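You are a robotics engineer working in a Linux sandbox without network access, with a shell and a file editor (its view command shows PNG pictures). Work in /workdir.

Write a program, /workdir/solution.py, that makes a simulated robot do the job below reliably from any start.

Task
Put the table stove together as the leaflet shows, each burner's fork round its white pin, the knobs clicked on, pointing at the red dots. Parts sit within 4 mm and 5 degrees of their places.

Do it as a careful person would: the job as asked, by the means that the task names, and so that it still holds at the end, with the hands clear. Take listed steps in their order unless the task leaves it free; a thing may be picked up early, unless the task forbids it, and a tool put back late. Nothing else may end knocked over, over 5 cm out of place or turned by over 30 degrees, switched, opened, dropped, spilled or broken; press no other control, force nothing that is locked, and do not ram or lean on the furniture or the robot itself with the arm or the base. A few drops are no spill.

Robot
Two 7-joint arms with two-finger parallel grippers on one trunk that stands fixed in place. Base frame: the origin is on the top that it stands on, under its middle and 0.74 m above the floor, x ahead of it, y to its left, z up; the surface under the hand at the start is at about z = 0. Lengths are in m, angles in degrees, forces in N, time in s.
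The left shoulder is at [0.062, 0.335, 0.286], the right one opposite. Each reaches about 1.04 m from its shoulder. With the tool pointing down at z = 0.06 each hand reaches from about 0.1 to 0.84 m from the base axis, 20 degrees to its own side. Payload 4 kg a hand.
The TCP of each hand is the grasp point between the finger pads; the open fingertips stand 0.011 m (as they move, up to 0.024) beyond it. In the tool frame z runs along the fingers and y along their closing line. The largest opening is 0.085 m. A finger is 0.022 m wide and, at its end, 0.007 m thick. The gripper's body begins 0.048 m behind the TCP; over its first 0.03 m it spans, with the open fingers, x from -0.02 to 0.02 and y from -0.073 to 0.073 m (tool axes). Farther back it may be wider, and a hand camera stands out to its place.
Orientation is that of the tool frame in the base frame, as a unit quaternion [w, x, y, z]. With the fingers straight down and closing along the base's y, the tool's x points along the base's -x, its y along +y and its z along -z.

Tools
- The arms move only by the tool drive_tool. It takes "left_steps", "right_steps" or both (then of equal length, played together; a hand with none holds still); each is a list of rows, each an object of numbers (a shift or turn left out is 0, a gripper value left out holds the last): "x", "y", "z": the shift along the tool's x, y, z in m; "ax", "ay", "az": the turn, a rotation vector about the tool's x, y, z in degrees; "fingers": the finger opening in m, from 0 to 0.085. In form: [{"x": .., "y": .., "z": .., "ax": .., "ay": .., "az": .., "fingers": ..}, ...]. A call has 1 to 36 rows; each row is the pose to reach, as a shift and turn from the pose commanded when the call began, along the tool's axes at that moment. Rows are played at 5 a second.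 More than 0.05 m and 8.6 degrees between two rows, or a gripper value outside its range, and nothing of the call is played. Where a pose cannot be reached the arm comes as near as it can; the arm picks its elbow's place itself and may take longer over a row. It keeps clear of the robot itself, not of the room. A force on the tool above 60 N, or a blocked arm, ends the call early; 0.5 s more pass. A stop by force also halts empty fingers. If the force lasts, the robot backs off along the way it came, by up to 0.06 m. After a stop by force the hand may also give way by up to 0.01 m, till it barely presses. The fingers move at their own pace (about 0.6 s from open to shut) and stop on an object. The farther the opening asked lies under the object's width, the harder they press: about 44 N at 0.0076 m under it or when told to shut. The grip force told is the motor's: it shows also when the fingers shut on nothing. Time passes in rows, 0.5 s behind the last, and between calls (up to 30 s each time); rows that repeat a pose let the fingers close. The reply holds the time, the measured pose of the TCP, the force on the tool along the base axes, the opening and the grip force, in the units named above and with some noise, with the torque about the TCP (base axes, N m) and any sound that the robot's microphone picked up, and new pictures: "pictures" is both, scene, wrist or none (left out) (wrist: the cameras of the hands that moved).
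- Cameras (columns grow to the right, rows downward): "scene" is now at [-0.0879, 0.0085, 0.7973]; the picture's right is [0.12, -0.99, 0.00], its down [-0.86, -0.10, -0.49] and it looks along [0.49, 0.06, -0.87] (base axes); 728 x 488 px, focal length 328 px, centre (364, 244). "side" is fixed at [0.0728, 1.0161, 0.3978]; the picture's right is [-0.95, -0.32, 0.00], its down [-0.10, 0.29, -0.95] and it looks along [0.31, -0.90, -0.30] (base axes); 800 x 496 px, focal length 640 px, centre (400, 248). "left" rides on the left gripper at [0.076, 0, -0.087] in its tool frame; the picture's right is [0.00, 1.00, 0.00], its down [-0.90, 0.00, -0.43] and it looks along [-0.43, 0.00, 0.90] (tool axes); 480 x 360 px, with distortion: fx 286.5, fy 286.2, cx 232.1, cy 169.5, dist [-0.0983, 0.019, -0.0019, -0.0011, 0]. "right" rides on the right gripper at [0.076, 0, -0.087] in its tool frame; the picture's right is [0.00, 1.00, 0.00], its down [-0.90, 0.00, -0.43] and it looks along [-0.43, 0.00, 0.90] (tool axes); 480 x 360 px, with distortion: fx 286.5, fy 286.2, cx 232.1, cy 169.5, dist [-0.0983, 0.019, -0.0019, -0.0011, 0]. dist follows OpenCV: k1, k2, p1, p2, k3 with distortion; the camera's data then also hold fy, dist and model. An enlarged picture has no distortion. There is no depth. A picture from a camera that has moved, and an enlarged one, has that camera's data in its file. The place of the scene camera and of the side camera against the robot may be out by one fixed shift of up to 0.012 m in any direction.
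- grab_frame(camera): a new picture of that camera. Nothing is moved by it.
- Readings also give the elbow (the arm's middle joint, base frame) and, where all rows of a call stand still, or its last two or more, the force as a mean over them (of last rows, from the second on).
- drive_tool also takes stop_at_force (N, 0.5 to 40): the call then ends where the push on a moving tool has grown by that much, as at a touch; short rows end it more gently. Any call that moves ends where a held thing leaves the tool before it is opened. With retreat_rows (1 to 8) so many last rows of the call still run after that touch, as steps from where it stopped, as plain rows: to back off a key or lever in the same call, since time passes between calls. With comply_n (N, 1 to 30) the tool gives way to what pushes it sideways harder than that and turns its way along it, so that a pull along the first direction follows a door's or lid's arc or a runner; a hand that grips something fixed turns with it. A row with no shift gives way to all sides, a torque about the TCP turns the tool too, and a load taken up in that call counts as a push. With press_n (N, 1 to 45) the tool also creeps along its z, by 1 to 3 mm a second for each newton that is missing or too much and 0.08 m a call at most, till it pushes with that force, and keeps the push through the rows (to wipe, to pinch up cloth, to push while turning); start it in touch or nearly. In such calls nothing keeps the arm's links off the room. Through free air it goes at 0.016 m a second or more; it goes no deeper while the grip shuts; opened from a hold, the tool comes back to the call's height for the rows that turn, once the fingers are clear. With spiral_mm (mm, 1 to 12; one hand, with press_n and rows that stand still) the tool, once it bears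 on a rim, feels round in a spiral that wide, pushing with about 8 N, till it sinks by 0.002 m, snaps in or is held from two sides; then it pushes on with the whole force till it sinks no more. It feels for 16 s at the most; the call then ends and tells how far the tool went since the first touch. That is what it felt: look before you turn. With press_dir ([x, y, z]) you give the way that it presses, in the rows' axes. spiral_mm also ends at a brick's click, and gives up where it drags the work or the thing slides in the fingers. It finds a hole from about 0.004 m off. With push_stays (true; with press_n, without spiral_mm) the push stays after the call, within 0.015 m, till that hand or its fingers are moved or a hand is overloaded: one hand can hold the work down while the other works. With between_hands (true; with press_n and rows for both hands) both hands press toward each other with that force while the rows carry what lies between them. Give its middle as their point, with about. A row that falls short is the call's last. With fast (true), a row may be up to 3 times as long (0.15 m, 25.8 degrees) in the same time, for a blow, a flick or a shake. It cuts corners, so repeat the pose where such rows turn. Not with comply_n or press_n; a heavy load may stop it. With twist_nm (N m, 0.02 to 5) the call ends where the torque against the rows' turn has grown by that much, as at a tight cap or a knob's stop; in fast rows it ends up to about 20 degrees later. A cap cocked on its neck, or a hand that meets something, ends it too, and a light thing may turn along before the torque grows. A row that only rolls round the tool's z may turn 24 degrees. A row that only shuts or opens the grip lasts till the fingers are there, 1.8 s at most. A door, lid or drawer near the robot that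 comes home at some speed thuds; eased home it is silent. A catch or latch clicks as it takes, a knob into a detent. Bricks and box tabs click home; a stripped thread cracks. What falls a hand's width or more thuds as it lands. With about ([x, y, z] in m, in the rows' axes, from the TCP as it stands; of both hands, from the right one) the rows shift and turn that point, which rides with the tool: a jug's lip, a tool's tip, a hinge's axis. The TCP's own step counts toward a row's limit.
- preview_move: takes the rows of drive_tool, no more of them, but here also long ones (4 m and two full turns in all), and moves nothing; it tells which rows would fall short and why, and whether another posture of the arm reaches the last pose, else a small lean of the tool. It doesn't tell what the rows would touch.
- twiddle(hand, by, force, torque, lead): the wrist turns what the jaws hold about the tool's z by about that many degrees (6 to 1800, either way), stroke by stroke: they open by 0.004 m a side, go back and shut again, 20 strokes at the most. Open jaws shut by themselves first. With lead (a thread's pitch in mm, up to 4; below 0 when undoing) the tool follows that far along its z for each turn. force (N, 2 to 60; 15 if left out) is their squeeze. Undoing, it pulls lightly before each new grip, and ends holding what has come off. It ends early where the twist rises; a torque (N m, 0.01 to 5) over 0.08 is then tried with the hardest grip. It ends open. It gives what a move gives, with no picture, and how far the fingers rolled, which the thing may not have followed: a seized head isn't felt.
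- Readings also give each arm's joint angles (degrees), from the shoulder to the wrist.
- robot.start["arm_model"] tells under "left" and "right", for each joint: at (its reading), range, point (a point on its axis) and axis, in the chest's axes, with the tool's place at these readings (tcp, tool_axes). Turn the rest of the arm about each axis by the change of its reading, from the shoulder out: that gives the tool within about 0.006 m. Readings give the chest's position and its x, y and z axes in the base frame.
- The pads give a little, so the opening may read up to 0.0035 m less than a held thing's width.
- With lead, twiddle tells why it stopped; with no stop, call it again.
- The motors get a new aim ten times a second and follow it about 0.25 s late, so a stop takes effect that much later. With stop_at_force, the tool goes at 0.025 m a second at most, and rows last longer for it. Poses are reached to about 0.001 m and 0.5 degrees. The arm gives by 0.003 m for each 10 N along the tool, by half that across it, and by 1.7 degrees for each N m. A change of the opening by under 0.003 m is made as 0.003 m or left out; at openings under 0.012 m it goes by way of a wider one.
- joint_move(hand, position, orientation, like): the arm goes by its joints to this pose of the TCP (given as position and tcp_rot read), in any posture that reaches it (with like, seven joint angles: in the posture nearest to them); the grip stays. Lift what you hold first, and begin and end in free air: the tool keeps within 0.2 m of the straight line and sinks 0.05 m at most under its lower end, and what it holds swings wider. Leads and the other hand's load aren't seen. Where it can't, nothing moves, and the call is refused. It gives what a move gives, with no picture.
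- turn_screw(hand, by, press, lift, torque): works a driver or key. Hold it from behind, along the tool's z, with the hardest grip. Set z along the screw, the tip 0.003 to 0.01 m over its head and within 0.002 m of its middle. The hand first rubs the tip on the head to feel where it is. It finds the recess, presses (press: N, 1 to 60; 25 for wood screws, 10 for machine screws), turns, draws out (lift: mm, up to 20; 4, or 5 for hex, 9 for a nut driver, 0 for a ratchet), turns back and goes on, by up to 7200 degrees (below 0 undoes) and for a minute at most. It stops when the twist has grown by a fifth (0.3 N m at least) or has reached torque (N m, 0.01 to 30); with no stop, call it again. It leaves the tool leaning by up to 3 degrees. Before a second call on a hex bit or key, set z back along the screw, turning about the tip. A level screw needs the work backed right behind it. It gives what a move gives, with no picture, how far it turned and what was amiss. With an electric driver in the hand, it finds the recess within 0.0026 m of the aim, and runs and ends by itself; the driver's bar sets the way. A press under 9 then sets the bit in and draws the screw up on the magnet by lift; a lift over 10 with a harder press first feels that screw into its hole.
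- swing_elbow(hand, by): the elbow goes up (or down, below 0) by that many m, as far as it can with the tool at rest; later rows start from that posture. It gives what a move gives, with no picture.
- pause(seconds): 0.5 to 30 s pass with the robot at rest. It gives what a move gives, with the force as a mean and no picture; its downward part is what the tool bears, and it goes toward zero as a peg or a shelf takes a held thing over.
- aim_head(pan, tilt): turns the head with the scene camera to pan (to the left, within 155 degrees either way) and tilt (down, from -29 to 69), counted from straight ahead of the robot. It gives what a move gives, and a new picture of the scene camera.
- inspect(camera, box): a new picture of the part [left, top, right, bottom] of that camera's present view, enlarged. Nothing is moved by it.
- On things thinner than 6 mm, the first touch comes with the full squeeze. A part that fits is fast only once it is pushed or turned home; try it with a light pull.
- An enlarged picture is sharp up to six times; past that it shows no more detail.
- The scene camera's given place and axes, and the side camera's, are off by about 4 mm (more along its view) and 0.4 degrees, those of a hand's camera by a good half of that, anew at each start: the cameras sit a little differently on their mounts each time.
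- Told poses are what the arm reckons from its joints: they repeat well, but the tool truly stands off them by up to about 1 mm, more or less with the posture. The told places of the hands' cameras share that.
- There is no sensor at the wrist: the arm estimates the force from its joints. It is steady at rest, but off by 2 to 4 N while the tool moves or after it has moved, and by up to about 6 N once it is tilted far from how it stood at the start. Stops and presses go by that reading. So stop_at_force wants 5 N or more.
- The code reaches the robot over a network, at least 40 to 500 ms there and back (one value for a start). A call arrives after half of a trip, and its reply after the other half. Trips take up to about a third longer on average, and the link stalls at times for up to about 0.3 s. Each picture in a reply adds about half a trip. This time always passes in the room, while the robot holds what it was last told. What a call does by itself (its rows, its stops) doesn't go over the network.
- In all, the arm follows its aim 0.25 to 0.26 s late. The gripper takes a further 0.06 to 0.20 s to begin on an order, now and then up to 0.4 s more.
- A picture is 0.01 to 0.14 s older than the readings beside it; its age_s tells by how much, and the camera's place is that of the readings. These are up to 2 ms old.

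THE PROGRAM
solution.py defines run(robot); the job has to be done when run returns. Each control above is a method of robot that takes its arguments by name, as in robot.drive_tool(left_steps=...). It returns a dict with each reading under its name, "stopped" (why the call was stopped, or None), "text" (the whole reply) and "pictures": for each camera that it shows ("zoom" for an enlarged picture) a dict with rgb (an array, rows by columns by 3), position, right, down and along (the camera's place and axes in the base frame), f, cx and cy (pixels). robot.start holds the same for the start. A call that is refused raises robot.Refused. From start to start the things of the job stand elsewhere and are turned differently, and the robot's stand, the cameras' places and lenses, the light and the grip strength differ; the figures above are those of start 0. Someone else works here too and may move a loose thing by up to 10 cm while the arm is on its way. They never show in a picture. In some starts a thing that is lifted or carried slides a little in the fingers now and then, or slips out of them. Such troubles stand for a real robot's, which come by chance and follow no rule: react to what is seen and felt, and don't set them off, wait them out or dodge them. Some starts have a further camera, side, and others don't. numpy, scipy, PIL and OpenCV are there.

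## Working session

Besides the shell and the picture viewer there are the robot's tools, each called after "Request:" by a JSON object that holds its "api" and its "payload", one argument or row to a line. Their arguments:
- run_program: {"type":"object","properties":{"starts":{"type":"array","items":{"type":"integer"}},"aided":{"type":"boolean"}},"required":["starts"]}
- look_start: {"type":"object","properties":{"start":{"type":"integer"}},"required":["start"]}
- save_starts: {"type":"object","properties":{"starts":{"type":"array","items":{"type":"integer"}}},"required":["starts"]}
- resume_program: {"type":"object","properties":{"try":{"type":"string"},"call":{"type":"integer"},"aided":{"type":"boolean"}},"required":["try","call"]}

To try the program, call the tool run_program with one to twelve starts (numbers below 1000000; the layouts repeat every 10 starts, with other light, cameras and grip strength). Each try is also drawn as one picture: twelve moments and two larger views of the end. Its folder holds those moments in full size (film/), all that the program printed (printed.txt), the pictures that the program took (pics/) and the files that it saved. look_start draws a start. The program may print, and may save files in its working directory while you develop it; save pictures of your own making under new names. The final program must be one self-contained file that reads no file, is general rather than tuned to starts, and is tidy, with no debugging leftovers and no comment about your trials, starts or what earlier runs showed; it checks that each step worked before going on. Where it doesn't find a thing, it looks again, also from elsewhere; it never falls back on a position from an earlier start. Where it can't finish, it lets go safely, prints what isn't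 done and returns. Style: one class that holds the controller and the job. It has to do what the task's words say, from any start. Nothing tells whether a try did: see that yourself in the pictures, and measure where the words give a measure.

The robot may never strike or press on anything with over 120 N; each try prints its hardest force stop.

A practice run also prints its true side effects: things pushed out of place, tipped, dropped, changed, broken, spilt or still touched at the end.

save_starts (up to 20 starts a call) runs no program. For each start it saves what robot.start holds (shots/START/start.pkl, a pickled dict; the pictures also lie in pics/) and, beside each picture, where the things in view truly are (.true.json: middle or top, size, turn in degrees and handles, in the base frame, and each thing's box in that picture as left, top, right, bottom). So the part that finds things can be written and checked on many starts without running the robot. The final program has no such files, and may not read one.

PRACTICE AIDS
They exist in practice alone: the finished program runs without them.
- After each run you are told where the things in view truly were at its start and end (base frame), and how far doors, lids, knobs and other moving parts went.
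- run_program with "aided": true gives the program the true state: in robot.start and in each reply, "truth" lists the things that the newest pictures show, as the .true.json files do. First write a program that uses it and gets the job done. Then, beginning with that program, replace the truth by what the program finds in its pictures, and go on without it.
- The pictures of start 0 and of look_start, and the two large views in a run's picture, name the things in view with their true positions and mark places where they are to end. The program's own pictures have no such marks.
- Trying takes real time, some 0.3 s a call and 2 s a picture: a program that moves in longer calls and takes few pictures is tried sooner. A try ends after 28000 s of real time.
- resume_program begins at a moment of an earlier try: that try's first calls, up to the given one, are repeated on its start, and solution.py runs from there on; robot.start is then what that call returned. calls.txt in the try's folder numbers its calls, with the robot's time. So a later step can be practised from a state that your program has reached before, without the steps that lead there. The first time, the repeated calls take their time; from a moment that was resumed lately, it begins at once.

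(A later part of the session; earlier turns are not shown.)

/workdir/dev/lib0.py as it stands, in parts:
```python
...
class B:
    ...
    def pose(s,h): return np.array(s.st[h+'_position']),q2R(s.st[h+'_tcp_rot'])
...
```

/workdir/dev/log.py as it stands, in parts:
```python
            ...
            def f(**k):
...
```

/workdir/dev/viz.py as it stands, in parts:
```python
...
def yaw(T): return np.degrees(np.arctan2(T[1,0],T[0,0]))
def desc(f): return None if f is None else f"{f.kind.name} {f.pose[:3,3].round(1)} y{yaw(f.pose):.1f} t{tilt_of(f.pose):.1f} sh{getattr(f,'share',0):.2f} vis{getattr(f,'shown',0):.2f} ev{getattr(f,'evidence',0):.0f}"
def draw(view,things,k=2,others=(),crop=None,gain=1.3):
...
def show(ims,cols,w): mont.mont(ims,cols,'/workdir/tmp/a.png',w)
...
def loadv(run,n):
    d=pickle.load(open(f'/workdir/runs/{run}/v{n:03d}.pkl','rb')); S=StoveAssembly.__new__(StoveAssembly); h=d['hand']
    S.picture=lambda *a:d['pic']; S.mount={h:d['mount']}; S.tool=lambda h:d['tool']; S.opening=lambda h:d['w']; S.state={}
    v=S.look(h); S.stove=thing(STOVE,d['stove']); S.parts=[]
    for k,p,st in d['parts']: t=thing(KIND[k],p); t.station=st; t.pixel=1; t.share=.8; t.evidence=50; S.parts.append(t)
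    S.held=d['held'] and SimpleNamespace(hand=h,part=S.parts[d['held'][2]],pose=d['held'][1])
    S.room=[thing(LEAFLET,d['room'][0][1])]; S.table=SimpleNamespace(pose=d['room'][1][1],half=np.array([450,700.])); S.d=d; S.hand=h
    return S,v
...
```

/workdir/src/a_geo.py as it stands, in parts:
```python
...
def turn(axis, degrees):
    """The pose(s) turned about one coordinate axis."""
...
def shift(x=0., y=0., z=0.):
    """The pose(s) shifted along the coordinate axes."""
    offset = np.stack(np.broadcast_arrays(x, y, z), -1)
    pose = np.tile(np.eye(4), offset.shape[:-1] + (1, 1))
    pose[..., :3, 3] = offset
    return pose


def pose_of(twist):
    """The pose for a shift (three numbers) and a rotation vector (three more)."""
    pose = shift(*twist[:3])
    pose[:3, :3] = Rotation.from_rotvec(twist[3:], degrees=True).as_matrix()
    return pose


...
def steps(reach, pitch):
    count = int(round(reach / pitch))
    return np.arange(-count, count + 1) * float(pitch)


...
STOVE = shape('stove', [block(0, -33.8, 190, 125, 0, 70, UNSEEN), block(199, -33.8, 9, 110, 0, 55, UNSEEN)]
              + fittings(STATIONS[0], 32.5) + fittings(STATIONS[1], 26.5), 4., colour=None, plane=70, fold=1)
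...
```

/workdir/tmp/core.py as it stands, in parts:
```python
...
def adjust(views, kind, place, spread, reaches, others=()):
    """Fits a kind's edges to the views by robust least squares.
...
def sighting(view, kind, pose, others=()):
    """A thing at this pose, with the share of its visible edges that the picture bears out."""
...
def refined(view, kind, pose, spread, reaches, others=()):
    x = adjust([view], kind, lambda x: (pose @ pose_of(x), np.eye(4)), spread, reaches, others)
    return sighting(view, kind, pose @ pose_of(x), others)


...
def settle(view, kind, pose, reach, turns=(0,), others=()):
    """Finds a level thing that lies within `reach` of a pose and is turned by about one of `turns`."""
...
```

```bash
cd /workdir; cat src/c_ctl.py
```

```text
class StoveAssembly:
    """Drives the two arms and does the job."""

    def __init__(self, robot):
        self.robot = robot
        self.state = dict(robot.start)
        self.aim = {hand: self.tool(hand) for hand in HANDS}
        self.mount = {hand: np.eye(4) for hand in HANDS}
        self.stove = None
        self.parts = []
        self.held = None
        self.table = None
        self.lens = {}
        self.failed = []
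        self.last_seen = None
        self.heard = ''
        self.room = [thing(shape('not yet seen', [block(700, 0, 550, 1500, 0, 265)], 999.), np.eye(4))]

    # ------------------------------------------------------------ readings

    def call(self, control, **arguments):
        reply = getattr(self.robot, control)(**arguments)
        self.state.update(reply)
        self.heard += ' '.join(line for line in reply['text'].splitlines() if line.startswith('heard'))
        return reply

    def tool(self, hand):
        w, x, y, z = self.state[hand + '_tcp_rot']
        pose = shift(*np.multiply(self.state[hand + '_position'], 1000))
        pose[:3, :3] = Rotation.from_quat([x, y, z, w]).as_matrix()
        return pose

    def joints(self, hand):
        return JOINT_SIGNS[hand] * self.state[hand + '_joint angles']

    def opening(self, hand):
        return float(np.clip(1000 * self.state[hand + '_grip_width'], 0, WIDE_OPEN))

    def obstacles(self, hand, without=None):
        """All that this hand has to keep clear of. The other arm counts as parked once the stove is known."""
        other = HANDS[hand == 'left']
        arm = links(other, self.joints(other) if self.stove is None else PARKED[other])
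        fixed = [thing(TRUNK, np.eye(4))] + [thing(COLUMN, shift(*SHOULDER[side][:2, 3])) for side in HANDS]
        loose = [part for part in self.parts if part is not without and not (self.held and part is self.held.part)]
        return self.room + [self.stove] * bool(self.stove) + fixed + loose + [thing(kind, pose) for kind, pose in zip(LINKS, arm)]

    # ------------------------------------------------------------ moving

    def route(self, hand, goal):
        """Postures to pass, such that moving the joints evenly from one to the next touches nothing."""
        start, balls, obstacles = self.joints(hand), hand_balls(self.opening(hand)), self.obstacles(hand)
        if self.held and self.held.hand == hand:
            points = self.held.part.kind.points[::4]
            balls = np.vstack([balls, np.c_[moved(self.held.pose, points), np.full(len(points), 2.)]])
        ends = np.array([start, goal])
        end_tools, end_gaps = links(hand, ends)[2], clearance(hand, ends, balls, obstacles)

        def raised(tool):
            rise, limit = grid((40., 90, 150, 230), (720., 420))
            wrist = (inv(SHOULDER[hand]) @ tool @ shift(z=-WRIST_TO_TOOL))[:3, 3]
            limit = np.minimum(limit, np.sqrt(np.maximum(715 ** 2 - (wrist[2] + rise) ** 2, 1)))
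            pull = np.minimum(limit / length(wrist[:2]) - 1, 0)
            postures = joints_for(hand, shift(wrist[0] * pull, wrist[1] * pull, rise) @ tool)
            return [()] + [(tuple(q),) for q in np.unique(postures[np.isfinite(strain(postures))].round(1), axis=0)]

        def free(a, b):
            postures = np.linspace(a, b, int(way_length(a, b) / 8) + 3)
            away = length(links(hand, postures)[2][:, None, :3, 3] - end_tools[:, :3, 3])
            needed = np.minimum((end_gaps - 2 + .15 * away[..., None]).min(1), 18)
            return (clearance(hand, postures, balls, obstacles) >= needed).all()

        ways = [(tuple(start), *up, *down, tuple(goal)) for up in raised(end_tools[0]) for down in raised(end_tools[1])]
        ways.sort(key=lambda way: sum(way_length(a, b) + 30 for a, b in zip(way, way[1:])))
        known = {}
        for way in ways:
            legs = list(zip(way, way[1:]))
            if all(known[leg] if leg in known else known.setdefault(leg, free(*leg)) for leg in legs):
                return [q for a, b in legs for q in np.linspace(a, b, int(abs(a[0] - b[0]) / 65) + 2)[1:]]
        return None

    def travel(self, hand, goal):
        """Takes the tool to a pose through free air. Tells whether it got there."""
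        other = HANDS[hand == 'left']
        if self.stove is not None and not self.parked(other) and not self.park(other):
            return False
        way = self.route(hand, joints_for(hand, goal))
        for joints in way or []:
            pose = links(hand, joints)[2]
            x, y, z, w = Rotation.from_matrix(pose[:3, :3]).as_quat().tolist()
            try:
                reply = self.call('joint_move', hand=hand, position=(pose[:3, 3] / 1000).tolist(),
                                  orientation=[w, x, y, z], like=(JOINT_SIGNS[hand] * joints).tolist())
            except self.robot.Refused:
                return False
            if not self.arrived(hand, pose, reply):
                return False
        return way is not None

    def arrived(self, hand, goal, reply):
        miss = twist_of(inv(goal) @ self.tool(hand))
        there = not reply['stopped'] and length(miss[:3]) < 4 and length(miss[3:]) < 2
        self.aim[hand] = goal if there else self.tool(hand)
        return there

    def parked(self, hand):
        return length((self.tool(hand) - links(hand, PARKED[hand])[2])[:3, 3]) < 20

    def park(self, hand):
        return self.parked(hand) or self.travel(hand, links(hand, PARKED[hand])[2])

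    def slide(self, hand, goal, **options):
        """Moves the tool along a straight line. Tells whether it got there."""
        twist = twist_of(inv(self.aim[hand]) @ goal)
        count = int(max(length(twist[:3]) / 25, length(twist[3:]) / 6)) + 1
        rows = [dict(zip(('x', 'y', 'z', 'ax', 'ay', 'az'), (twist * ([.001] * 3 + [1] * 3) * (i + 1) / count).tolist()))
                for i in range(count)]
        return self.arrived(hand, goal, self.call('drive_tool', **{hand + '_steps': rows}, **options))

    def fingers(self, hand, opening):
        self.call('drive_tool', **{hand + '_steps': [{'fingers': opening / 1000}]})

    # ------------------------------------------------------------ looking

    def picture(self, hand, tiles):
        """The hand camera's whole view without distortion, pieced together from enlarged tiles."""
        whole = self.robot.start['pictures'][hand]
        size = np.array(whole['rgb'].shape[1::-1])
        pieces = []
        for corner in itertools.product(range(tiles), repeat=2):
            box = np.clip([size * corner // tiles - 8, size * np.add(corner, 1) // tiles + 8], 0, size)
            pieces.append(self.robot.inspect(camera=hand, box=box.ravel().tolist())['pictures']['zoom'])
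        if tiles == 1:
            return pieces[0]
        joined = dict(pieces[0], **{key: whole[key] * tiles for key in ('f', 'cx', 'cy')})
        joined['rgb'] = np.zeros((*size[::-1] * tiles, 3), np.uint8)
        for piece in pieces:
            scale = joined['f'] / piece['f']
            place = np.c_[scale * np.eye(2), [joined[key] - .5 - scale * (piece[key] - .5) for key in ('cx', 'cy')]]
            cv2.warpAffine(piece['rgb'], place, size * tiles, joined['rgb'], cv2.INTER_LINEAR, cv2.BORDER_TRANSPARENT)
        return joined

    def look(self, hand, tiles=1):
        """A view of the hand's camera, with the hand itself blanked out."""
        view, tool = view_of(self.picture(hand, tiles), self.mount[hand]), self.tool(hand)
        for side in (1, -1):
            rows = finger_sections(self.opening(hand), side) + [np.array([(0, 0, -66, 31)])]
            for pair in zip(rows, rows[1:]):
                balls = np.vstack(pair)
                blank_out(view, np.c_[moved(tool, balls[:, :3]), balls[:, 3]])
        return view

    def screens(self, hand, without=None):
        """The things that may hide a part from this hand's camera."""
        return [other for other in self.obstacles(hand, without) if other.kind.name not in ('not yet seen', 'walls', 'table')]

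    def survey(self):
        """Finds table, stove and leaflet with the head's camera."""
        if not all([self.park(hand) for hand in HANDS]) and not all(self.park(hand) for hand in HANDS):
            raise RuntimeError('the arms cannot be moved out of the view')
        views = []
        for pans in ((20, -20), (0,), (45, -45)):
            views += [view_of(self.call('aim_head', pan=pan, tilt=60)['pictures']['scene'], np.eye(4)) for pan in pans]
            self.table = find_table(views)
            if self.table is None:
                continue
            corners = moved(self.table.pose, np.array([(*self.table.half * signs, 0) for signs in itertools.product((1, -1), repeat=2)]))
            area = (*corners[:, :2].min(0) + 150, *corners[:, :2].max(0) - 150)
            stoves = [settle(view, STOVE, pose, 8, steps(4, 2)) for view in views for pose in candidates(view, STOVE, area, 0, 2)]
            stove = max(stoves, key=lambda found: found.evidence, default=None)
            if stove is None or stove.share < .55:
                continue
            leaflet = max((find_leaflet(view, self.table, [stove]) for view in views), key=lambda found: found.evidence)
            if leaflet.share > .6:
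                break
        else:
            raise RuntimeError('the table with stove and leaflet is not in sight')
        deep, wide = self.table.half
        walls = [block(deep + 490, 0, 500, 2000, 0, 2000)] + [block(0, side * (wide + 595), 2000, 500, 0, 2000)
                                                              for side in (1, -1) if side * self.table.pose[1, 3] + wide > 620]
        self.stove = stove
        self.room = [leaflet, thing(shape('walls', walls, 999.), self.table.pose),
                     thing(shape('table', [block(0, 0, deep, wide, -50, 0)], 999.), self.table.pose),
                     thing(shape('not yet seen', [block(0, 0, deep, wide, 0, 80)], 999.), self.table.pose)]

    def vantages(self, hand, targets, span):
        """Free tool poses from which the hand's camera looks at one of the targets, with postures and costs."""
        if hand not in self.lens:
            self.lens[hand] = (self.look(hand), self.tool(hand))
        view, tool = self.lens[hand]
        index, angle, lean = grid(np.arange(len(targets)), np.arange(0, 360, 30), (-10, 5, 20, 30))
        poses = turn(Z, angle) @ FINGERS_DOWN @ turn(Y, lean)
        focus = (inv(tool) @ view.pose @ shift(y=-.12 * span, z=span))[:3, 3]
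        poses[:, :3, 3] = targets[index] - poses[:, :3, :3] @ focus
        joints = joints_for(hand, poses)
        cost = strain(joints)
        free = np.isfinite(cost)
        free[free] = clearance(hand, joints[free], hand_balls(WIDE_OPEN), self.obstacles(hand)).min(-1) > 25
        return poses[free], joints[free], cost[free]

    def calibrate(self, hand):
        """Finds how the hand's camera truly sits, and where the stove is, from views all round the stove."""
        views, poses = [], []
        for roll, span in ((-115, 250), (115, 250), (0, 330), (60, 290), (-60, 290)):
            targets = moved(self.stove.pose, np.array([(x, y, 70.) for x in (-50, 0, 50) for y in (-50, 0)]))
            tools, joints, cost = self.vantages(hand, targets, span)
            order = np.argsort(cost + abs(joints[:, 6] - roll) / 20)
            if any(self.travel(hand, tools[i]) for i in order[:4]):
                view = self.look(hand)
                found = settle(view, STOVE, self.stove.pose, 18, steps(2, 1))
                if found.share > .5:
                    views.append(view)
                    poses.append(found.pose)
            if len(views) == 3:
                break
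        else:
            raise RuntimeError(f'the {hand} camera does not find the stove')
        start = poses[0] @ pose_of(np.mean([twist_of(inv(poses[0]) @ pose) for pose in poses], 0))
        x = adjust(views, STOVE, lambda x: (start @ pose_of(x[:6]), pose_of(x[6:])),
                   (4, 4, .3, 0, 0, 1, 3, 3, 4, .3, .3, .3), (6, 4, 2, 1.2, 1))
        self.stove.pose, self.mount[hand] = start @ pose_of(x[:6]), self.mount[hand] @ pose_of(x[6:])

    def table_cells(self, pitch, margin):
        """Points of the table top, at least `margin` from its edge and from the fixed things on it."""
        x, y = grid(*[steps(half - margin - pitch / 2, pitch) for half in self.table.half])
        cells = moved(self.table.pose, np.c_[x, y, 0 * x])
        for other in self.screens('left'):
            if other.kind not in PARTS:
                cells = cells[distance(other.kind.prisms, moved(inv(other.pose), cells)) > margin]
        return cells

    def missing(self):
        """The kinds of which fewer are known than the stove needs."""
        return [kind for kind in PARTS
                if sum(part.kind is kind for part in self.parts) < sum(needed is kind for needed, _ in LEAFLET_ORDER)]

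    def take_stock(self, hand, view):
        """Brings the list of loose parts up to date with a view."""
        fixed = [other for other in self.screens(hand) if other.kind not in PARTS or other.station is not None]
        doubted = []
        for part in [part for part in self.parts if part.station is None]:
            points = moved(part.pose, part.kind.points[::5])
            if in_sight(view, points, self.screens(hand, part)).mean() > .75 and pixel_size(view, points).max() < 1.3:
                found = recognise(view, part.kind, part.pose, 6, self.screens(hand, part))
                if found is None:
                    doubted.append(part)
                elif found.pixel < 1.3 * part.pixel or apart(found.pose, part.pose) > 3:
                    vars(part).update(vars(found), serial=part.serial)
        cells = self.table_cells(20, 0)
        cells = cells[in_sight(view, cells, fixed) & (pixel_size(view, cells) < 1.3)]
        if not len(cells) or not (doubted or self.missing()):
            return doubted
        area = (*cells[:, :2].min(0), *cells[:, :2].max(0))
        for found in parts_in(view, PARTS, area, fixed):
            if found.pixel > 1.3 or length(cells - found.pose[:3, 3]).min() > 40:
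                continue
            rivals = [part for part in self.parts if overlap(part, found)]
            if any(part not in doubted and (part.kind is found.kind or part.evidence > found.evidence) for part in rivals):
                continue
            self.parts = [part for part in self.parts if part not in rivals]
            if found.kind not in self.missing():
                mates = [part for part in self.parts if part.kind is found.kind and part.station is None]
                old = min(mates, key=lambda part: (part not in doubted, apart(part.pose, found.pose)), default=None)
                if old is None or (old not in doubted and found.share < min(old.share, .8)):
                    continue
                self.parts.remove(old)
            self.parts.append(found)
        return [part for part in doubted if part in self.parts]

    def search(self, wanted, near=None, looks=12):
        """Looks the table over, where it has been seen least, until none of the wanted kinds is missing."""
        cells = self.table_cells(30, 10)
        unseen = np.ones(len(cells)) if near is None else .03 + np.exp(-(length(cells - near[:3, 3]) / 200) ** 2)
        lookouts = {}
        for hand in HANDS:
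            tools, joints, cost = self.vantages(hand, self.table_cells(110, 0), 400)
            view, tool = self.lens[hand]
            points = moved(tool @ inv(tools), cells)
            covered = (lookup(cv2.erode(view.free, np.ones((25, 25))), pixels(view, points)) > 0) & (pixel_size(view, points) < 2)
            lookouts[hand] = tools, joints, covered, 1 / (4 + cost)
        for _ in range(looks):
            if not any(kind in wanted for kind in self.missing()):
                return True
            gains = {hand: covered @ unseen * worth / (1 + self.effort(hand, joints))
                     for hand, (_, joints, covered, worth) in lookouts.items()}
            hand = max(HANDS, key=lambda hand: gains[hand].max(initial=0))
            (tools, joints, covered, worth), best = lookouts[hand], gains[hand].argmax()
            worth[way_length(joints, joints[best]) < 120] *= .2
            if self.travel(hand, tools[best]):
                self.open_to(hand, WIDE_OPEN)
                view = self.look(hand, 2)
                self.take_stock(hand, view)
                unseen[covered[best]] *= np.where(in_sight(view, cells[covered[best]], self.screens(hand)), .04, .6)
        return not any(kind in wanted for kind in self.missing())

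    def open_to(self, hand, opening):
        if abs(self.opening(hand) - opening) > 3:
            self.fingers(hand, opening)

    # ------------------------------------------------------------ planning

    def effort(self, hand, joints):
        """What it costs to get this hand from where it is to the postures."""
        return way_length(joints, self.joints(hand)) / 1500 + .3 * (not self.parked(HANDS[hand == 'left']))

    def rate(self, hand, part, tools, lead, from_here=False):
        """What it costs to grip or release the part with the tool at these poses; infinite where it cannot be."""
        flat = tools.reshape(-1, 4, 4)
        joints = joints_for(hand, np.stack([flat, flat @ shift(z=-20), shift(z=lead + 10) @ flat, flat @ HOVER], 1))
        cost = strain(joints).max(1) + (self.effort(hand, joints[:, 3]) if from_here else 0)
        for side, pose in self.failed:
            cost += 3 * (side == hand) * (length((flat - pose)[:, :3].reshape(-1, 12) * np.tile((60, 60, 60, 1), 3)) < 30)
        able = np.isfinite(cost)
        obstacles = [other for other in self.obstacles(hand, part) if other.kind.name != 'not yet seen']
        near = np.array([other.kind in PARTS or other.kind is STOVE or other.kind.name == 'table' for other in obstacles])
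        gaps = clearance(hand, joints[able], hand_balls(part.kind.opening), obstacles).min(1) - np.where(near, .8, 8)
        cost[able] += np.where(gaps < 0, np.inf, 2 * np.clip(1 - gaps / 10, 0, 1) ** 2).sum(1)
        return cost.reshape(tools.shape[:-2])

    def seat(self, kind, station):
        return self.stove.pose @ shift(STATIONS[station]) @ shift(*kind.seat)

    def free_spots(self, part):
        """Poses on the table at which the part may be set down."""
        cells = self.table_cells(35, part.kind.radius + 25)
        room = np.full(len(cells), 60.)
        for other in self.parts:
            if other is not part and other.station is None:
                reach = length(other.kind.points[:, :2]).max() + length(part.kind.points[:, :2]).max()
                room = np.minimum(room, length(cells[:, :2] - other.pose[:2, 3]) - reach)
        return shift(*cells[room > 15].T)

    def plan(self, part, station):
        """The best way to grip the part: for its seat, or else for a spot from which it can be gripped anew."""
        kind, ways = part.kind, same_ways(part.kind)[:, None]
        grips, awkward = grips_for(kind)
        picks, puts, plans = {}, {}, []
        for hand in HANDS:
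            picks[hand] = self.rate(hand, part, part.pose @ ways @ grips, TABLE_LEAD, True) + awkward
            puts[hand] = self.rate(hand, part, self.seat(kind, station) @ ways @ grips, kind.lead).min(0)
            cost = picks[hand] + puts[hand]
            way, grip = np.unravel_index(cost.argmin(), cost.shape)
            plans.append(SimpleNamespace(cost=cost.min(), hand=hand, grip=ways[way, 0] @ grips[grip], spot=None))
        if min(plan.cost for plan in plans) > RELAY_COST + 2.5:
            spots = self.free_spots(part)
            spots = spots[np.argsort(apart(spots, part.pose) + apart(spots, self.seat(kind, station))
                                     + 2 * np.maximum(*[abs(apart(spots, SHOULDER[hand]) - 470) for hand in HANDS]))[:40]]
            spots = (spots[:, None] @ turn(Z, np.arange(0, 360 / max(kind.fold, 1), 30 if kind.fold else 360))).reshape(-1, 1, 1, 4, 4)
            ways = ways[::2] if not kind.fold else ways

            def at_spots(hand, cost):
                few = np.argsort(cost)[:4]
                return few, self.rate(hand, part, spots @ ways @ grips[few], TABLE_LEAD).min(1) + cost[few]

            onward = np.min([at_spots(hand, puts[hand] + awkward)[1].min(1, initial=np.inf) for hand in HANDS], 0)
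            for hand in HANDS if len(spots) else ():
                few, cost = at_spots(hand, picks[hand].min(0))
                cost = cost + onward[:, None] + RELAY_COST
                spot, grip = np.unravel_index(cost.argmin(), cost.shape)
                plans.append(SimpleNamespace(cost=cost.min(), hand=hand, spot=spots[spot, 0, 0],
                                             grip=same_ways(kind)[picks[hand][:, few[grip]].argmin()] @ grips[few[grip]]))
        best = min(plans, key=lambda plan: plan.cost)
        best.part = part
        return best
```

```bash
cd /workdir; cat src/d_job.py; cat dev/build.sh dev/log.py dev/viz.py; cat tmp/tr.py; ls runs dev tmp
```

```text
    # ------------------------------------------------------------ picking

    def pick(self, part, station):
        """Takes the part up, measuring it on the way. Tells whether it is in the hand."""
        plan, measured = self.plan(part, station), False
        for _ in range(4):
            if not np.isfinite(plan.cost):
                return False
            hand, tool = plan.hand, part.pose @ plan.grip
            away = twist_of(inv(self.tool(hand)) @ tool @ HOVER)
            if measured and length(away[:3]) < 25 and length(away[3:]) < 12:
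                break
            if not self.travel(hand, tool @ HOVER):
                self.failed.append((hand, tool))
                return False
            self.open_to(hand, part.kind.opening)
            self.take_stock(hand, self.look(hand))
            if part not in self.parts:
                return False
            measured = self.measure(hand, part, 4)
            if not measured and length((tool - part.pose @ plan.grip)[:3, 3]) < 25:
                self.lose(part)
                return False
            plan = self.plan(part, station)
        else:
            return False
        self.open_to(hand, part.kind.opening)
        closing_in = self.slide(hand, tool @ shift(z=-40)) and self.measure(hand, part, 2)
        tool = part.pose @ plan.grip
        if closing_in and self.slide(hand, tool @ shift(z=-22)) and self.slide(hand, tool, stop_at_force=9):
            self.fingers(hand, 0)
            self.held = SimpleNamespace(hand=hand, part=part, pose=inv(plan.grip), spot=plan.spot)
            if self.holding() and self.find_in_hand(self.look(hand)):
                self.slide(hand, shift(z=TABLE_LEAD + 10) @ tool)
                return True
            self.held = None
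            self.fingers(hand, part.kind.opening)
        if closing_in:
            self.failed.append((hand, tool))
        self.slide(hand, tool @ HOVER)
        return False

    def measure(self, hand, part, reach):
        """Takes a loose part's pose from a fresh view. Tells whether it still lies about where it was thought."""
        found = recognise(self.look(hand), part.kind, part.pose, reach, self.screens(hand, part))
        if found is not None:
            vars(part).update(vars(found), serial=part.serial)
        return found is not None

    def lose(self, part):
        self.parts.remove(part)
        self.last_seen = part.pose

    def holding(self):
        return abs(self.opening(self.held.hand) - self.held.part.kind.width) < (3.2 if self.held.part.kind.width < 20 else 4.5)

    def find_in_hand(self, view):
        """Measures how the held part sits between the fingers. Tells whether it was found there."""
        kind, tool = self.held.part.kind, self.tool(self.held.hand)
        pinch = tool @ shift(z=fingertip(kind.width) - 5)

        def fit(pose):
            local = inv(pinch) @ pose
            x = adjust([view], kind, lambda x: (pinch @ pose_of(x) @ local, np.eye(4)), (2, .7, 2, 1, 3, 1), (2, 1.2, .8, .6))
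            return sighting(view, kind, pinch @ pose_of(x) @ local)

        pose = tool @ self.held.pose
        found = fit(pose)
        if found.share < .8:
            along, deep, pitch = grid(steps(14, 2), steps(14, 2), steps(32, 4))
            slips = inv(pose) @ pinch @ shift(along, 0, deep) @ turn(Y, pitch) @ inv(pinch) @ pose
            found = max(found, fit(best_of(view, kind, pose, slips, 2)[1]), key=lambda found: found.evidence)
        if found.share > .55:
            self.held.pose = inv(tool) @ found.pose
        return found.share > .55

    # ------------------------------------------------------------ placing

    def find_stove(self, view, hand):
        """Takes the stove's pose from the view, if enough of it shows."""
        screens = [part for part in self.parts if not (self.held and part is self.held.part)]
        if self.held:
            screens.append(thing(self.held.part.kind, self.tool(hand) @ self.held.pose))
        found = refined(view, STOVE, self.stove.pose, (.7, .7, 0, 0, 0, .15), (2, 1.2, 1), screens)
        if found.share < .5 and found.count > 40:
            found = settle(view, STOVE, self.stove.pose, 16, steps(6, 1.5), screens)
        if found.share > .55 and found.count > 40:
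            change = found.pose @ inv(self.stove.pose)
            self.stove.pose = found.pose
            for part in self.parts:
                if part.station is not None:
                    part.pose = change @ part.pose

    def set_down(self, station):
        """Brings the held part to its seat, or to its spot on the table, and lets go. Tells whether it is there."""
        held, hand, part, kind = self.held, self.held.hand, self.held.part, self.held.part.kind
        lead = TABLE_LEAD if station is None else kind.lead

        def place():
            return held.spot if station is None else self.seat(kind, station)

        for attempt in range(4):
            ways = same_ways(kind)
            tools = place() @ ways @ inv(held.pose)
            cost = self.rate(hand, part, tools, lead, True)
            if not self.holding() or not np.isfinite(cost.min()):
                return False
            way = ways[cost.argmin()]
            if not self.travel(hand, shift(z=lead + 10) @ tools[cost.argmin()]):
                self.failed += [(hand, tools[cost.argmin()])] * self.holding()
                continue
            for _ in range(3):
                view = self.look(hand)
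                if not self.holding() or not self.find_in_hand(view):
                    return False
                if station is not None:
                    self.find_stove(view, hand)
                tool = place() @ way @ inv(held.pose)
                change = twist_of(inv(self.aim[hand] @ held.pose) @ shift(z=lead) @ tool @ held.pose)
                if length(change[:3]) < 1 and length(change[3:]) < 1.2:
                    break
                if not np.isfinite(self.rate(hand, part, tool[None], lead)[0]):
                    return False
                self.slide(hand, shift(z=lead) @ tool)
            if self.lower(tool, kind, station is not None):
                self.let_go(place() @ way)
                return True
            self.slide(hand, shift(z=lead + 10) @ tool)
        return False

    def lower(self, tool, kind, onto_stove):
        """Lowers the held part until it bears; a knob is then pushed till it clicks. Tells whether it is home."""
        hand = self.held.hand

        def short():
            return self.tool(hand)[2, 3] - tool[2, 3]

        self.slide(hand, shift(z=-4) @ tool, stop_at_force=7)
        if kind is KNOB and onto_stove and short() < 9:
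            self.heard = ''
            self.slide(hand, shift(z=-12) @ tool, stop_at_force=28)
            return self.holding() and 'snap' in self.heard
        return self.holding() and short() < 3

    def let_go(self, pose):
        """Opens the fingers and draws them back from the part, which is now taken to have this pose."""
        hand, part = self.held.hand, self.held.part
        self.fingers(hand, part.kind.opening)
        self.held, part.pose = None, pose
        self.slide(hand, self.aim[hand] @ shift(z=-25))
        self.slide(hand, self.aim[hand] @ shift(z=-75))

    def sits_right(self, hand, part, station):
        """Checks in a picture that the part lies at its seat."""
        view, seat = self.look(hand), part.pose
        found = refined(view, part.kind, seat, (2, 2, 1, 1.5, 1.5, 2 * bool(part.kind.fold)), (2.5, 1.5, 1, .7), self.screens(hand, part))
        miss = twist_of(inv(seat) @ found.pose)
        return found.share > .5 and length(miss[:3]) < 3.5 and length(miss[3:]) < 4.5

    # ------------------------------------------------------------ the job

    def fit_part(self, kind, station):
        for _ in range(8):
            loose = [part for part in self.parts if part.kind is kind and part.station is None]
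            if kind in self.missing():
                self.search([kind], self.last_seen)
                loose = [part for part in self.parts if part.kind is kind and part.station is None]
            if not loose:
                raise RuntimeError(f'the {kind.name} is not to be found')
            part = min(loose, key=lambda part: self.plan(part, station).cost) if len(loose) > 1 else loose[0]
            if not self.pick(part, station):
                continue
            hand, relayed = self.held.hand, self.held.spot is not None
            if not self.set_down(None if relayed else station):
                raise RuntimeError(f'the {kind.name} could not be set down')
            if not relayed:
                part.station = station
                self.sits_right(hand, part, station)
                return
        raise RuntimeError(f'the {kind.name} could not be fitted')

    def run(self):
        try:
            self.survey()
            for hand in HANDS:
                self.calibrate(hand)
            self.search(PARTS)
            self.room.pop()
            for kind, station in LEAFLET_ORDER:
                self.fit_part(kind, station)
            print('The stove is put together.')
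        except RuntimeError as trouble:
            print(f'Stopped: {trouble}.')
        for hand in HANDS:
            self.park(hand)


def run(robot):
    StoveAssembly(robot).run()
#!/bin/sh
# usage: build.sh [tail]
cd /workdir; cat src/*.py > tmp/core.py
if [ -n "$1" ]; then cat tmp/core.py "$@" > solution.py; else cp tmp/core.py solution.py; fi
python3 -m py_compile solution.py


def run(robot):
    import pickle, time, functools, traceback
    np.set_printoptions(precision=1, suppress=True, linewidth=200)
    log = open('log.txt', 'w', buffering=1); T0 = time.time(); N = dict(pic=0, call=0, depth=0)
    G = globals(); C = StoveAssembly
    def yaw(T): return np.degrees(np.arctan2(T[1, 0], T[0, 0]))
    def d(o):
        if isinstance(o, np.ndarray) and o.shape == (4, 4): return f"<{o[0,3]:.1f} {o[1,3]:.1f} {o[2,3]:.1f} y{yaw(o):.1f} t{min(tilt_of(o),180-tilt_of(o)):.1f}>"
        if isinstance(o, SimpleNamespace):
            if hasattr(o, 'prisms'): return o.name
            if hasattr(o, 'kind'): return f"{o.kind.name}{d(o.pose)}" + (f"s{o.share:.2f}n{o.count}" if hasattr(o, 'share') else '')
            if hasattr(o, 'grip'): return f"plan {o.hand} c{o.cost:.1f} lean{np.degrees(np.arcsin(o.grip[2,0])):.0f} spot{d(o.spot)}"
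            return 'view' if hasattr(o, 'rgb') else 'ns'
        if isinstance(o, (list, tuple)): return '[' + ','.join(d(x) for x in o[:16]) + ']'
        if isinstance(o, float): return f'{o:.1f}'
        return str(o)[:60]
    def say(*a): print(f"{time.time()-T0:4.0f} c{N['call']} " + ' ' * N['depth'] + ' '.join(map(str, a)), file=log)
    G['say'], G['d'] = say, d
    class R:
        Refused = robot.Refused; start = robot.start
        def __getattr__(s, n):
            def f(**k):
                N['call'] += 1
                try: r = getattr(robot, n)(**k)
                except robot.Refused as e: N['call'] -= 1; say('REFUSED', n, e); raise
                if n in ('drive_tool', 'joint_move'):
                    ex = [l[:150] for l in r['text'].split('\n') if l and not l.startswith(('left_', 'right_', 'chest', 'head pan', 't:', 'left joints', 'right joints', 'truth')) and 'changed by as much' not in l]
                    if ex: say('!!', n, ex)
                N['truth'] = r.get('truth', N.get('truth'))
                return r
            return f
    def wrap(name, extra=None, pre=False):
        if not hasattr(C, name): return
        f = getattr(C, name)
        def g(s, *a, **k):
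            if pre: say('>', name, *map(d, a))
            N['depth'] += 1; N['last'] = None
            try: r = f(s, *a, **k)
            finally: N['depth'] -= 1
            say(name, *map(d, a), k or '', '->', d(r), extra(s, a) if extra else '')
            return r
        setattr(C, name, g)
    sight = G['sighting']
    def sg(*a, **k): N['last'] = r = sight(*a, **k); return r
    G['sighting'] = sg
    last = lambda s, a: d(N['last'])
    def moved_to(s, a):
        e = twist_of(inv(a[1]) @ s.tool(a[0])); return f"err{(s.tool(a[0]) - a[1])[:3,3]} {length(e[3:]):.1f} q{s.joints(a[0]).round().astype(int)} F{s.state[a[0]+'_contact_force']} w{s.opening(a[0]):.1f}"
    look = C.look
    def lk(s, hand, *a):
        pic = s.picture
        def keep(*b): N['p'] = pic(*b); return N['p']
        s.picture = keep; v = look(s, hand, *a); del s.picture; N['pic'] += 1
        pickle.dump(dict(pic=N['p'], hand=hand, tool=s.tool(hand), w=s.opening(hand), mount=s.mount[hand], stove=s.stove and s.stove.pose,
                         parts=[(p.kind.name, p.pose, p.station) for p in s.parts], room=[(o.kind.name, o.pose) for o in s.room],
                         held=s.held and (s.held.part.kind.name, s.held.pose, s.parts.index(s.held.part)), truth=N.get('truth')), open(f"v{N['pic']:03d}.pkl", 'wb'))
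        say('look', hand, N['pic']); return v
    C.look = lk
    for n in ('travel', 'slide'): wrap(n, moved_to)
    wrap('fingers', lambda s, a: f"w{s.opening(a[0]):.1f}")
    wrap('survey', lambda s, a: d([s.stove] + s.room[:1]) + str(s.table and s.table.half))
    wrap('calibrate', lambda s, a: d(s.stove.pose) + str(twist_of(s.mount[a[0]]).round(2).tolist()))
    wrap('take_stock', lambda s, a: 'missing ' + d(s.missing()))
    wrap('search', lambda s, a: d(s.parts))
    for n in ('measure', 'sits_right', 'find_stove'): wrap(n, last)
    fih = C.find_in_hand
    def fh(s, v): N['was'] = s.held.pose; return fih(s, v)
    C.find_in_hand = fh
    wrap('find_in_hand', lambda s, a: last(s, a) + f" change{(s.held.pose - N['was'])[:3,3]}{twist_of(s.held.pose @ inv(N['was']))[3:]}")
    for n in ('plan', 'lower', 'lose', 'pick', 'set_down', 'put_aside', 'find_fallen'): wrap(n)
    wrap('fit_part', None, True)
    s = C(R())
    try: s.run()
    finally: print('real', round(time.time() - T0), 'pics', N['pic'])
import sys,pickle,time,glob,json; sys.path[:0]=['/workdir/tmp','/workdir/dev']
from core import *
import mont
np.set_printoptions(precision=1,suppress=True,linewidth=170)
def yaw(T): return np.degrees(np.arctan2(T[1,0],T[0,0]))
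def desc(f): return None if f is None else f"{f.kind.name} {f.pose[:3,3].round(1)} y{yaw(f.pose):.1f} t{tilt_of(f.pose):.1f} sh{getattr(f,'share',0):.2f} vis{getattr(f,'shown',0):.2f} ev{getattr(f,'evidence',0):.0f}"
def draw(view,things,k=2,others=(),crop=None,gain=1.3):
    im=(255*(view.rgb[:,:,::-1]/255.)**(1/gain)); im[view.free==0]=im[view.free==0]*.6+np.array([0,0,70]); im=cv2.resize(im.astype(np.uint8),None,fx=k,fy=k,interpolation=cv2.INTER_CUBIC)
    for t in things:
        if t is None: continue
        e=visible_edges(view,t.kind,t.pose,others)
        if not len(e[0]): continue
        u=pixels(view,moved(t.pose,e[0])); sl=max(.55/np.median(pixel_size(view,moved(t.pose,e[0]))),1); s,_,th=nearest_edges(view,t.pose,e,sl); ok=th&(length(s-u)<sl)
        for p,o in zip((u+.5)*k-.5,ok): cv2.circle(im,(int(round(p[0])),int(round(p[1]))),int(k>=3),(255,0,255) if o else (0,255,255),-1)
    if crop is not None:
        c=(pixels(view,things[0].pose[None,:3,3])[0]*k).astype(int); im=np.pad(im,((crop,crop),(crop,crop),(0,0))); c=np.clip(c,0,np.array(im.shape[1::-1])-2*crop); im=im[c[1]:c[1]+2*crop,c[0]:c[0]+2*crop]
    return im
def show(ims,cols,w): mont.mont(ims,cols,'/workdir/tmp/a.png',w)
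KIND={k.name:k for k in PARTS}
def true_thing(t):
    T=shift(*np.multiply(t['centre'],1000))@turn(Z,t['yaw'])
    if t['name']=='table stove': return thing(STOVE,T@shift(-9,33.8,-56.5))
    if t['name']=='leaflet': return thing(LEAFLET,T@shift(0,-96.5,-132.5)@turn(X,60))
    k=KIND[t['name']]; return thing(k,T@shift(0,-5.5 if k in BURNERS else 0,-t['size'][2]*500))
def loadv(run,n):
    d=pickle.load(open(f'/workdir/runs/{run}/v{n:03d}.pkl','rb')); S=StoveAssembly.__new__(StoveAssembly); h=d['hand']
    S.picture=lambda *a:d['pic']; S.mount={h:d['mount']}; S.tool=lambda h:d['tool']; S.opening=lambda h:d['w']; S.state={}
    v=S.look(h); S.stove=thing(STOVE,d['stove']); S.parts=[]
    for k,p,st in d['parts']: t=thing(KIND[k],p); t.station=st; t.pixel=1; t.share=.8; t.evidence=50; S.parts.append(t)
    S.held=d['held'] and SimpleNamespace(hand=h,part=S.parts[d['held'][2]],pose=d['held'][1])
    S.room=[thing(LEAFLET,d['room'][0][1])]; S.table=SimpleNamespace(pose=d['room'][1][1],half=np.array([450,700.])); S.d=d; S.hand=h
    return S,v
def things_of(S): return [thing(p.kind,S.d['tool']@S.held.pose) if S.held and p is S.held.part else p for p in S.parts]
import json,glob,numpy as np,pickle
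def truth(s):
    th={}
    for f in glob.glob(f'/workdir/shots/{s}/pics/*.true.json'):
        for t in json.load(open(f))['things']:
            th[(t['name'],tuple(t['centre']))]=t
    return [th[k] for k in sorted(th)]
def start(s): return pickle.load(open(f'/workdir/shots/{s}/start.pkl','rb'))
dev:
build.sh
e1.py
e2.py
e3.py
e4.py
geo.py
lib0.py
log.py
mont.py
t1.py
viz.py

runs:
002_start1
003_start6
004_start0
005_start0
006_start0
007_start0
009_start16
009_start27
009_start4
010_start0

tmp:
a.png
b.png
ba.py
ba2.py
cal0.npy
cals.npy
core.py
el.py
g0.pkl
k.py
m.py
pl.py
t2.py
t3.py
t4.py
t5.py
t6.py
tr.py
w.py
```

```bash
cd /workdir; sed -n 300,340p src/a_geo.py; sed -n 1,36p src/b_see.py; cat tmp/t6.py; cat runs/010_start0/log.txt; cat dev/mont.py
```

```text
    radii = np.broadcast_to(np.r_[[52.] * 7, balls[:, 3]], centres.shape[:-1])
    gaps = np.empty(joints.shape[:-1] + (len(obstacles),))
    for i, obstacle in enumerate(obstacles):
        kind, local = obstacle.kind, moved(inv(obstacle.pose), centres)
        gap = np.maximum(kind.low - local, local - kind.high).max(-1) - radii
        near = gap < 30
        gap[near] = distance(kind.prisms, local[near]) - radii[near]
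        gaps[..., i] = gap.min(-1)
    return gaps


LEANS = np.array([0, 8, -8, 16, -16, 23, -23, 30, -30])
HOVER = shift(z=-100)
TABLE_LEAD = 30
RELAY_COST = 2.


def grips_for(kind):
    """Tool poses in the part's frame and what each costs. The hand leans about its closing line only."""
    hold, lean = grid(np.arange(len(kind.holds)), LEANS)
    x, y, angle = np.array(kind.holds, float)[hold].T
    corner = -6 * np.clip(lean / 15, -1, 1)
    height = kind.tip + (11 - abs(corner)) * abs(np.sin(np.radians(lean)))
    grips = (shift(x, y, height) @ turn(Z, angle) @ FINGERS_DOWN @ turn(Y, lean)
             @ shift(-corner, 0, -fingertip(kind.width)))
    return grips, abs(lean) / 30 + ((lean - 3) / 22) ** 2 + (((angle + 45) % 90 - 45) / 35) ** 2


def same_ways(kind):
    """The turns that leave a part as it is."""
    return turn(Z, np.arange(0, 360, 360 / kind.fold if kind.fold else 15))


def way_length(a, b):
    """About how far the arm's parts go between two postures."""
    return length(np.subtract(a, b) * (6, 6, 3, 4, 2, 3, .8))


# ---------------------------------------------------------------- pictures

FAINTEST_EDGE = .045  # change of colour for each pixel, as a share of the brightness


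def slopes(rgb):
    """The colour gradients, a weight that evens out brightness, and the edges' doubled directions."""
    smooth = cv2.GaussianBlur(rgb, (0, 0), .8)
    gx, gy = (cv2.Sobel(smooth, -1, *order, scale=1 / 8) for order in ((1, 0), (0, 1)))
    weight = 1 / (cv2.GaussianBlur(rgb.mean(2), (0, 0), 2) + 30)
    xx, yy, xy = (gx * gx).sum(2), (gy * gy).sum(2), (gx * gy).sum(2)
    field = np.dstack([yy - xx, -2 * xy]) / (xx + yy + (1.5 * FAINTEST_EDGE / weight) ** 2)[..., None]
    return gx, gy, weight, field


def view_of(picture, mount):
    """A picture prepared for matching. `mount` is the correction of its camera's given place."""
    pose = shift(*1000 * np.asarray(picture['position']))
    pose[:3, :3] = Rotation.from_matrix(np.transpose([picture[axis] for axis in ('right', 'down', 'along')])).as_matrix()
    rgb = picture['rgb'].astype(np.float32)
    gx, gy, weight, field = slopes(rgb)
    free = np.zeros(rgb.shape[:2], np.uint8)
    free[3:-3, 3:-3] = 1
    return SimpleNamespace(pose=pose @ mount, f=picture['f'], centre=np.array([picture['cx'], picture['cy']]) - .5,
                           rgb=rgb, gx=gx, gy=gy, weight=weight, field=field, free=free)


def pixels(view, points, camera=None):
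    local = moved(inv(view.pose if camera is None else camera), points)
    return local[..., :2] / np.maximum(local[..., 2:], 1) * view.f + view.centre


def pixel_size(view, points):
    return np.maximum(moved(inv(view.pose), points)[..., 2], 1) / view.f

import sys; sys.path.insert(0,'/workdir/dev')
from viz import *
ims=[]
for n in (2,3,4):
    S,v=loadv('010_start0',n); f=settle(v,STOVE,S.stove.pose,18,steps(2,1)); print(desc(f),v.f,v.centre); ims.append(draw(v,[f],3))
show(ims[:2],2,1000)
   2 c2  travel left <189.8 574.1 368.0 y62.0 t0.0>  -> True err[ 0.1 -0.1 -0.4] 0.3 q[ 60  -5   2 100   0  85   0] F[0.2, 0.9, -0.4] w85.0
   6 c5  travel right <189.8 -574.1 368.0 y-62.0 t0.0>  -> True err[-0.3 -0.2 -0.5] 0.2 q[-59  -5  -3 100   0  85   0] F[2.2, 1.7, -1.1] w85.0
  23 c7 survey  -> None [stove<304.5 30.4 0.0 y6.4 t0.0>s0.88n321,leaflet<579.6 45.5 4.1 y-91.1 t61.5>s1.00n140][452.5 705. ]
  26 c8  look left 1
  28 c10  travel left <355.4 -20.4 221.6 y60.0 t5.0>  -> True err[-0.  -0.7 -0.5] 0.1 q[ -52   26   -1   89    6   67 -115] F[-0.1, 2.6, -0.3] w85.0
  29 c11  look left 2
  32 c12  travel left <328.4 -14.1 218.5 y180.0 t10.0>  -> True err[-0.5  0.1 -0.1] 0.2 q[-56  19  -3 102  12  54 115] F[-0.2, -0.5, -1.6] w85.0
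  33 c13  look left 3
  35 c14  travel left <295.8 -85.3 289.2 y-60.0 t10.0>  -> True err[ 0.2  0.1 -0.1] 0.3 q[-60  32   0  68   0  91   0] F[-0.8, 2.0, -2.1] w85.0
  36 c15  look left 4
  37 c16  travel left <329.2 -8.1 253.9 y-120.0 t10.0>  -> True err[ 0.2 -0.2 -0.1] 0.2 q[-56  23  -3  89  10  74  58] F[0.3, 0.4, 0.2] w85.0
  37 c17  look left 5
  39 c18  travel left <397.9 61.7 253.9 y30.0 t10.0>  -> True err[-0.2  0.2 -0.3] 0.1 q[-33  22   2  89 -10  73 -58] F[-1.4, 1.3, -1.0] w85.0
  40 c19  look left 6
  42 c21 travel left <189.8 574.1 368.0 y62.0 t0.0>  -> True err[-0.8  0.  -0.3] 0.4 q[ 56  -5   6 100   0  85   0] F[-0.4, 2.3, -0.9] w85.0
import sys,pickle,cv2,numpy as np
def load(f):
    if f.endswith('.pkl'): return pickle.load(open(f,'rb'))['pic']['rgb'][:,:,::-1]
    return cv2.imread(f)
def mont(ims,cols,out,w=None,gain=1):
    w=w or max(i.shape[1] for i in ims)
    ims=[cv2.resize(np.ascontiguousarray(i),(w,int(i.shape[0]*w/i.shape[1])),interpolation=cv2.INTER_AREA if w<i.shape[1] else cv2.INTER_CUBIC) for i in ims]
    h=max(i.shape[0] for i in ims); rows=-(-len(ims)//cols)
    M=np.zeros((rows*h,cols*w,3),np.uint8)
    for k,i in enumerate(ims): M[k//cols*h:k//cols*h+i.shape[0],k%cols*w:k%cols*w+w]=i
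    if gain!=1: M=(255*(M/255.)**(1/gain)).astype(np.uint8)
    cv2.imwrite(out,M)
if __name__=='__main__':
    cols,w,g=int(sys.argv[1]),int(sys.argv[2]),float(sys.argv[3])
    mont([load(f) for f in sys.argv[4:]],cols,'/workdir/tmp/a.png',w,g)
```

View /workdir/start0/pics/000_scene.png

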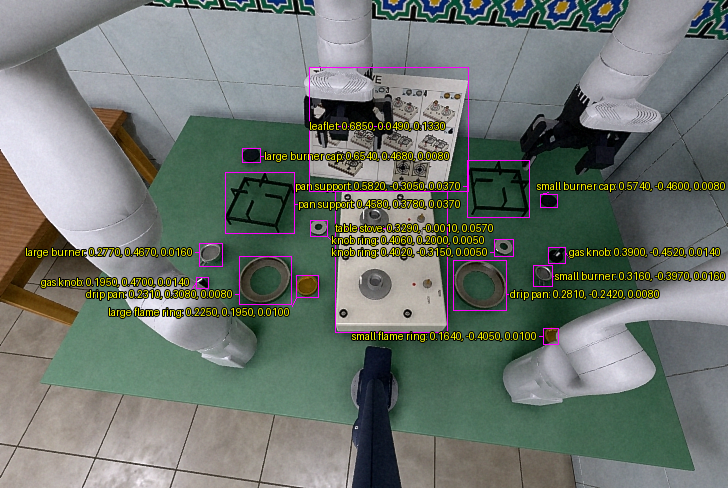

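```bash
cd /workdir; cat > tmp/t7.py <<'E'
import sys; sys.path.insert(0,'/workdir/dev')
from viz import *
ims=[];views=[];poses=[]
for n in (2,3,4,5,6):
    S,v=loadv('010_start0',n); f=settle(v,STOVE,S.stove.pose,18,steps(2,1)); 
    g=refined(v,STOVE,f.pose,(4,4,4,.5,.5,1),(3,2,1.2,1))
    print(desc(f),'|',desc(g)); views.append(v); poses.append(g.pose)
for sel in ([0,1,2],[0,1,2,3,4],[2,3,4]):
    vs=[views[i] for i in sel]
    start=shift(*np.mean([poses[i][:3,3] for i in sel],0)[:2])@turn(Z,yaw(poses[0]))
    x=adjust(vs,STOVE,lambda x:(start@pose_of(x[:6]),pose_of(x[6:])),(4,4,.3,0,0,1,3,3,4,.3,.3,.3),(6,4,2,1.2,1))
    P=start@pose_of(x[:6]); print(P[:3,3].round(2),yaw(P),x[6:].round(2).tolist())
    out=[]
    for v in views:
        w=SimpleNamespace(**{**vars(v),'pose':v.pose@pose_of(x[6:])}); f=sighting(w,STOVE,P); out.append(round(f.share,2)); 
        if len(sel)==5: ims.append(draw(w,[f],3))
    print(out)
show(ims[:4],2,1000)
E
python3 tmp/t7.py
```

```text
stove [318.   31.4   0. ] y5.6 t0.0 sh0.44 vis0.78 ev-6 | stove [318.3  29.9  -4.2] y6.3 t0.1 sh0.80 vis0.79 ev394
stove [317.   33.7   0. ] y6.2 t0.0 sh0.65 vis0.61 ev153 | stove [319.   34.3  -3.4] y6.6 t0.4 sh0.86 vis0.61 ev330
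stove [314.1  29.7   0. ] y6.5 t0.0 sh0.51 vis0.90 ev80 | stove [314.4  32.8  -5.2] y6.3 t0.2 sh0.81 vis0.91 ev460
stove [317.   33.4   0. ] y6.5 t0.0 sh0.48 vis0.83 ev39 | stove [315.8  34.7  -4.2] y6.5 t0.2 sh0.82 vis0.83 ev431
stove [317.8  30.6   0. ] y6.0 t0.0 sh0.43 vis0.80 ev-25 | stove [316.5  28.7  -4.7] y5.9 t0.4 sh0.68 vis0.80 ev261
[316.7  31.7  -0.1] 6.685248658731646 [-1.95, -0.29, -4.36, -0.14, -0.0, -0.29]
[np.float64(0.82), np.float64(0.84), np.float64(0.81), np.float64(0.76), np.float64(0.67)]
[316.9  31.8  -0.1] 6.550149185301193 [-1.71, -0.37, -4.34, -0.18, -0.07, -0.17]
[np.float64(0.83), np.float64(0.82), np.float64(0.81), np.float64(0.79), np.float64(0.64)]
[317.1  31.9  -0. ] 6.410410472166114 [-2.15, 0.68, -4.84, -0.05, -0.03, -0.07]
[np.float64(0.68), np.float64(0.83), np.float64(0.82), np.float64(0.81), np.float64(0.68)]
```

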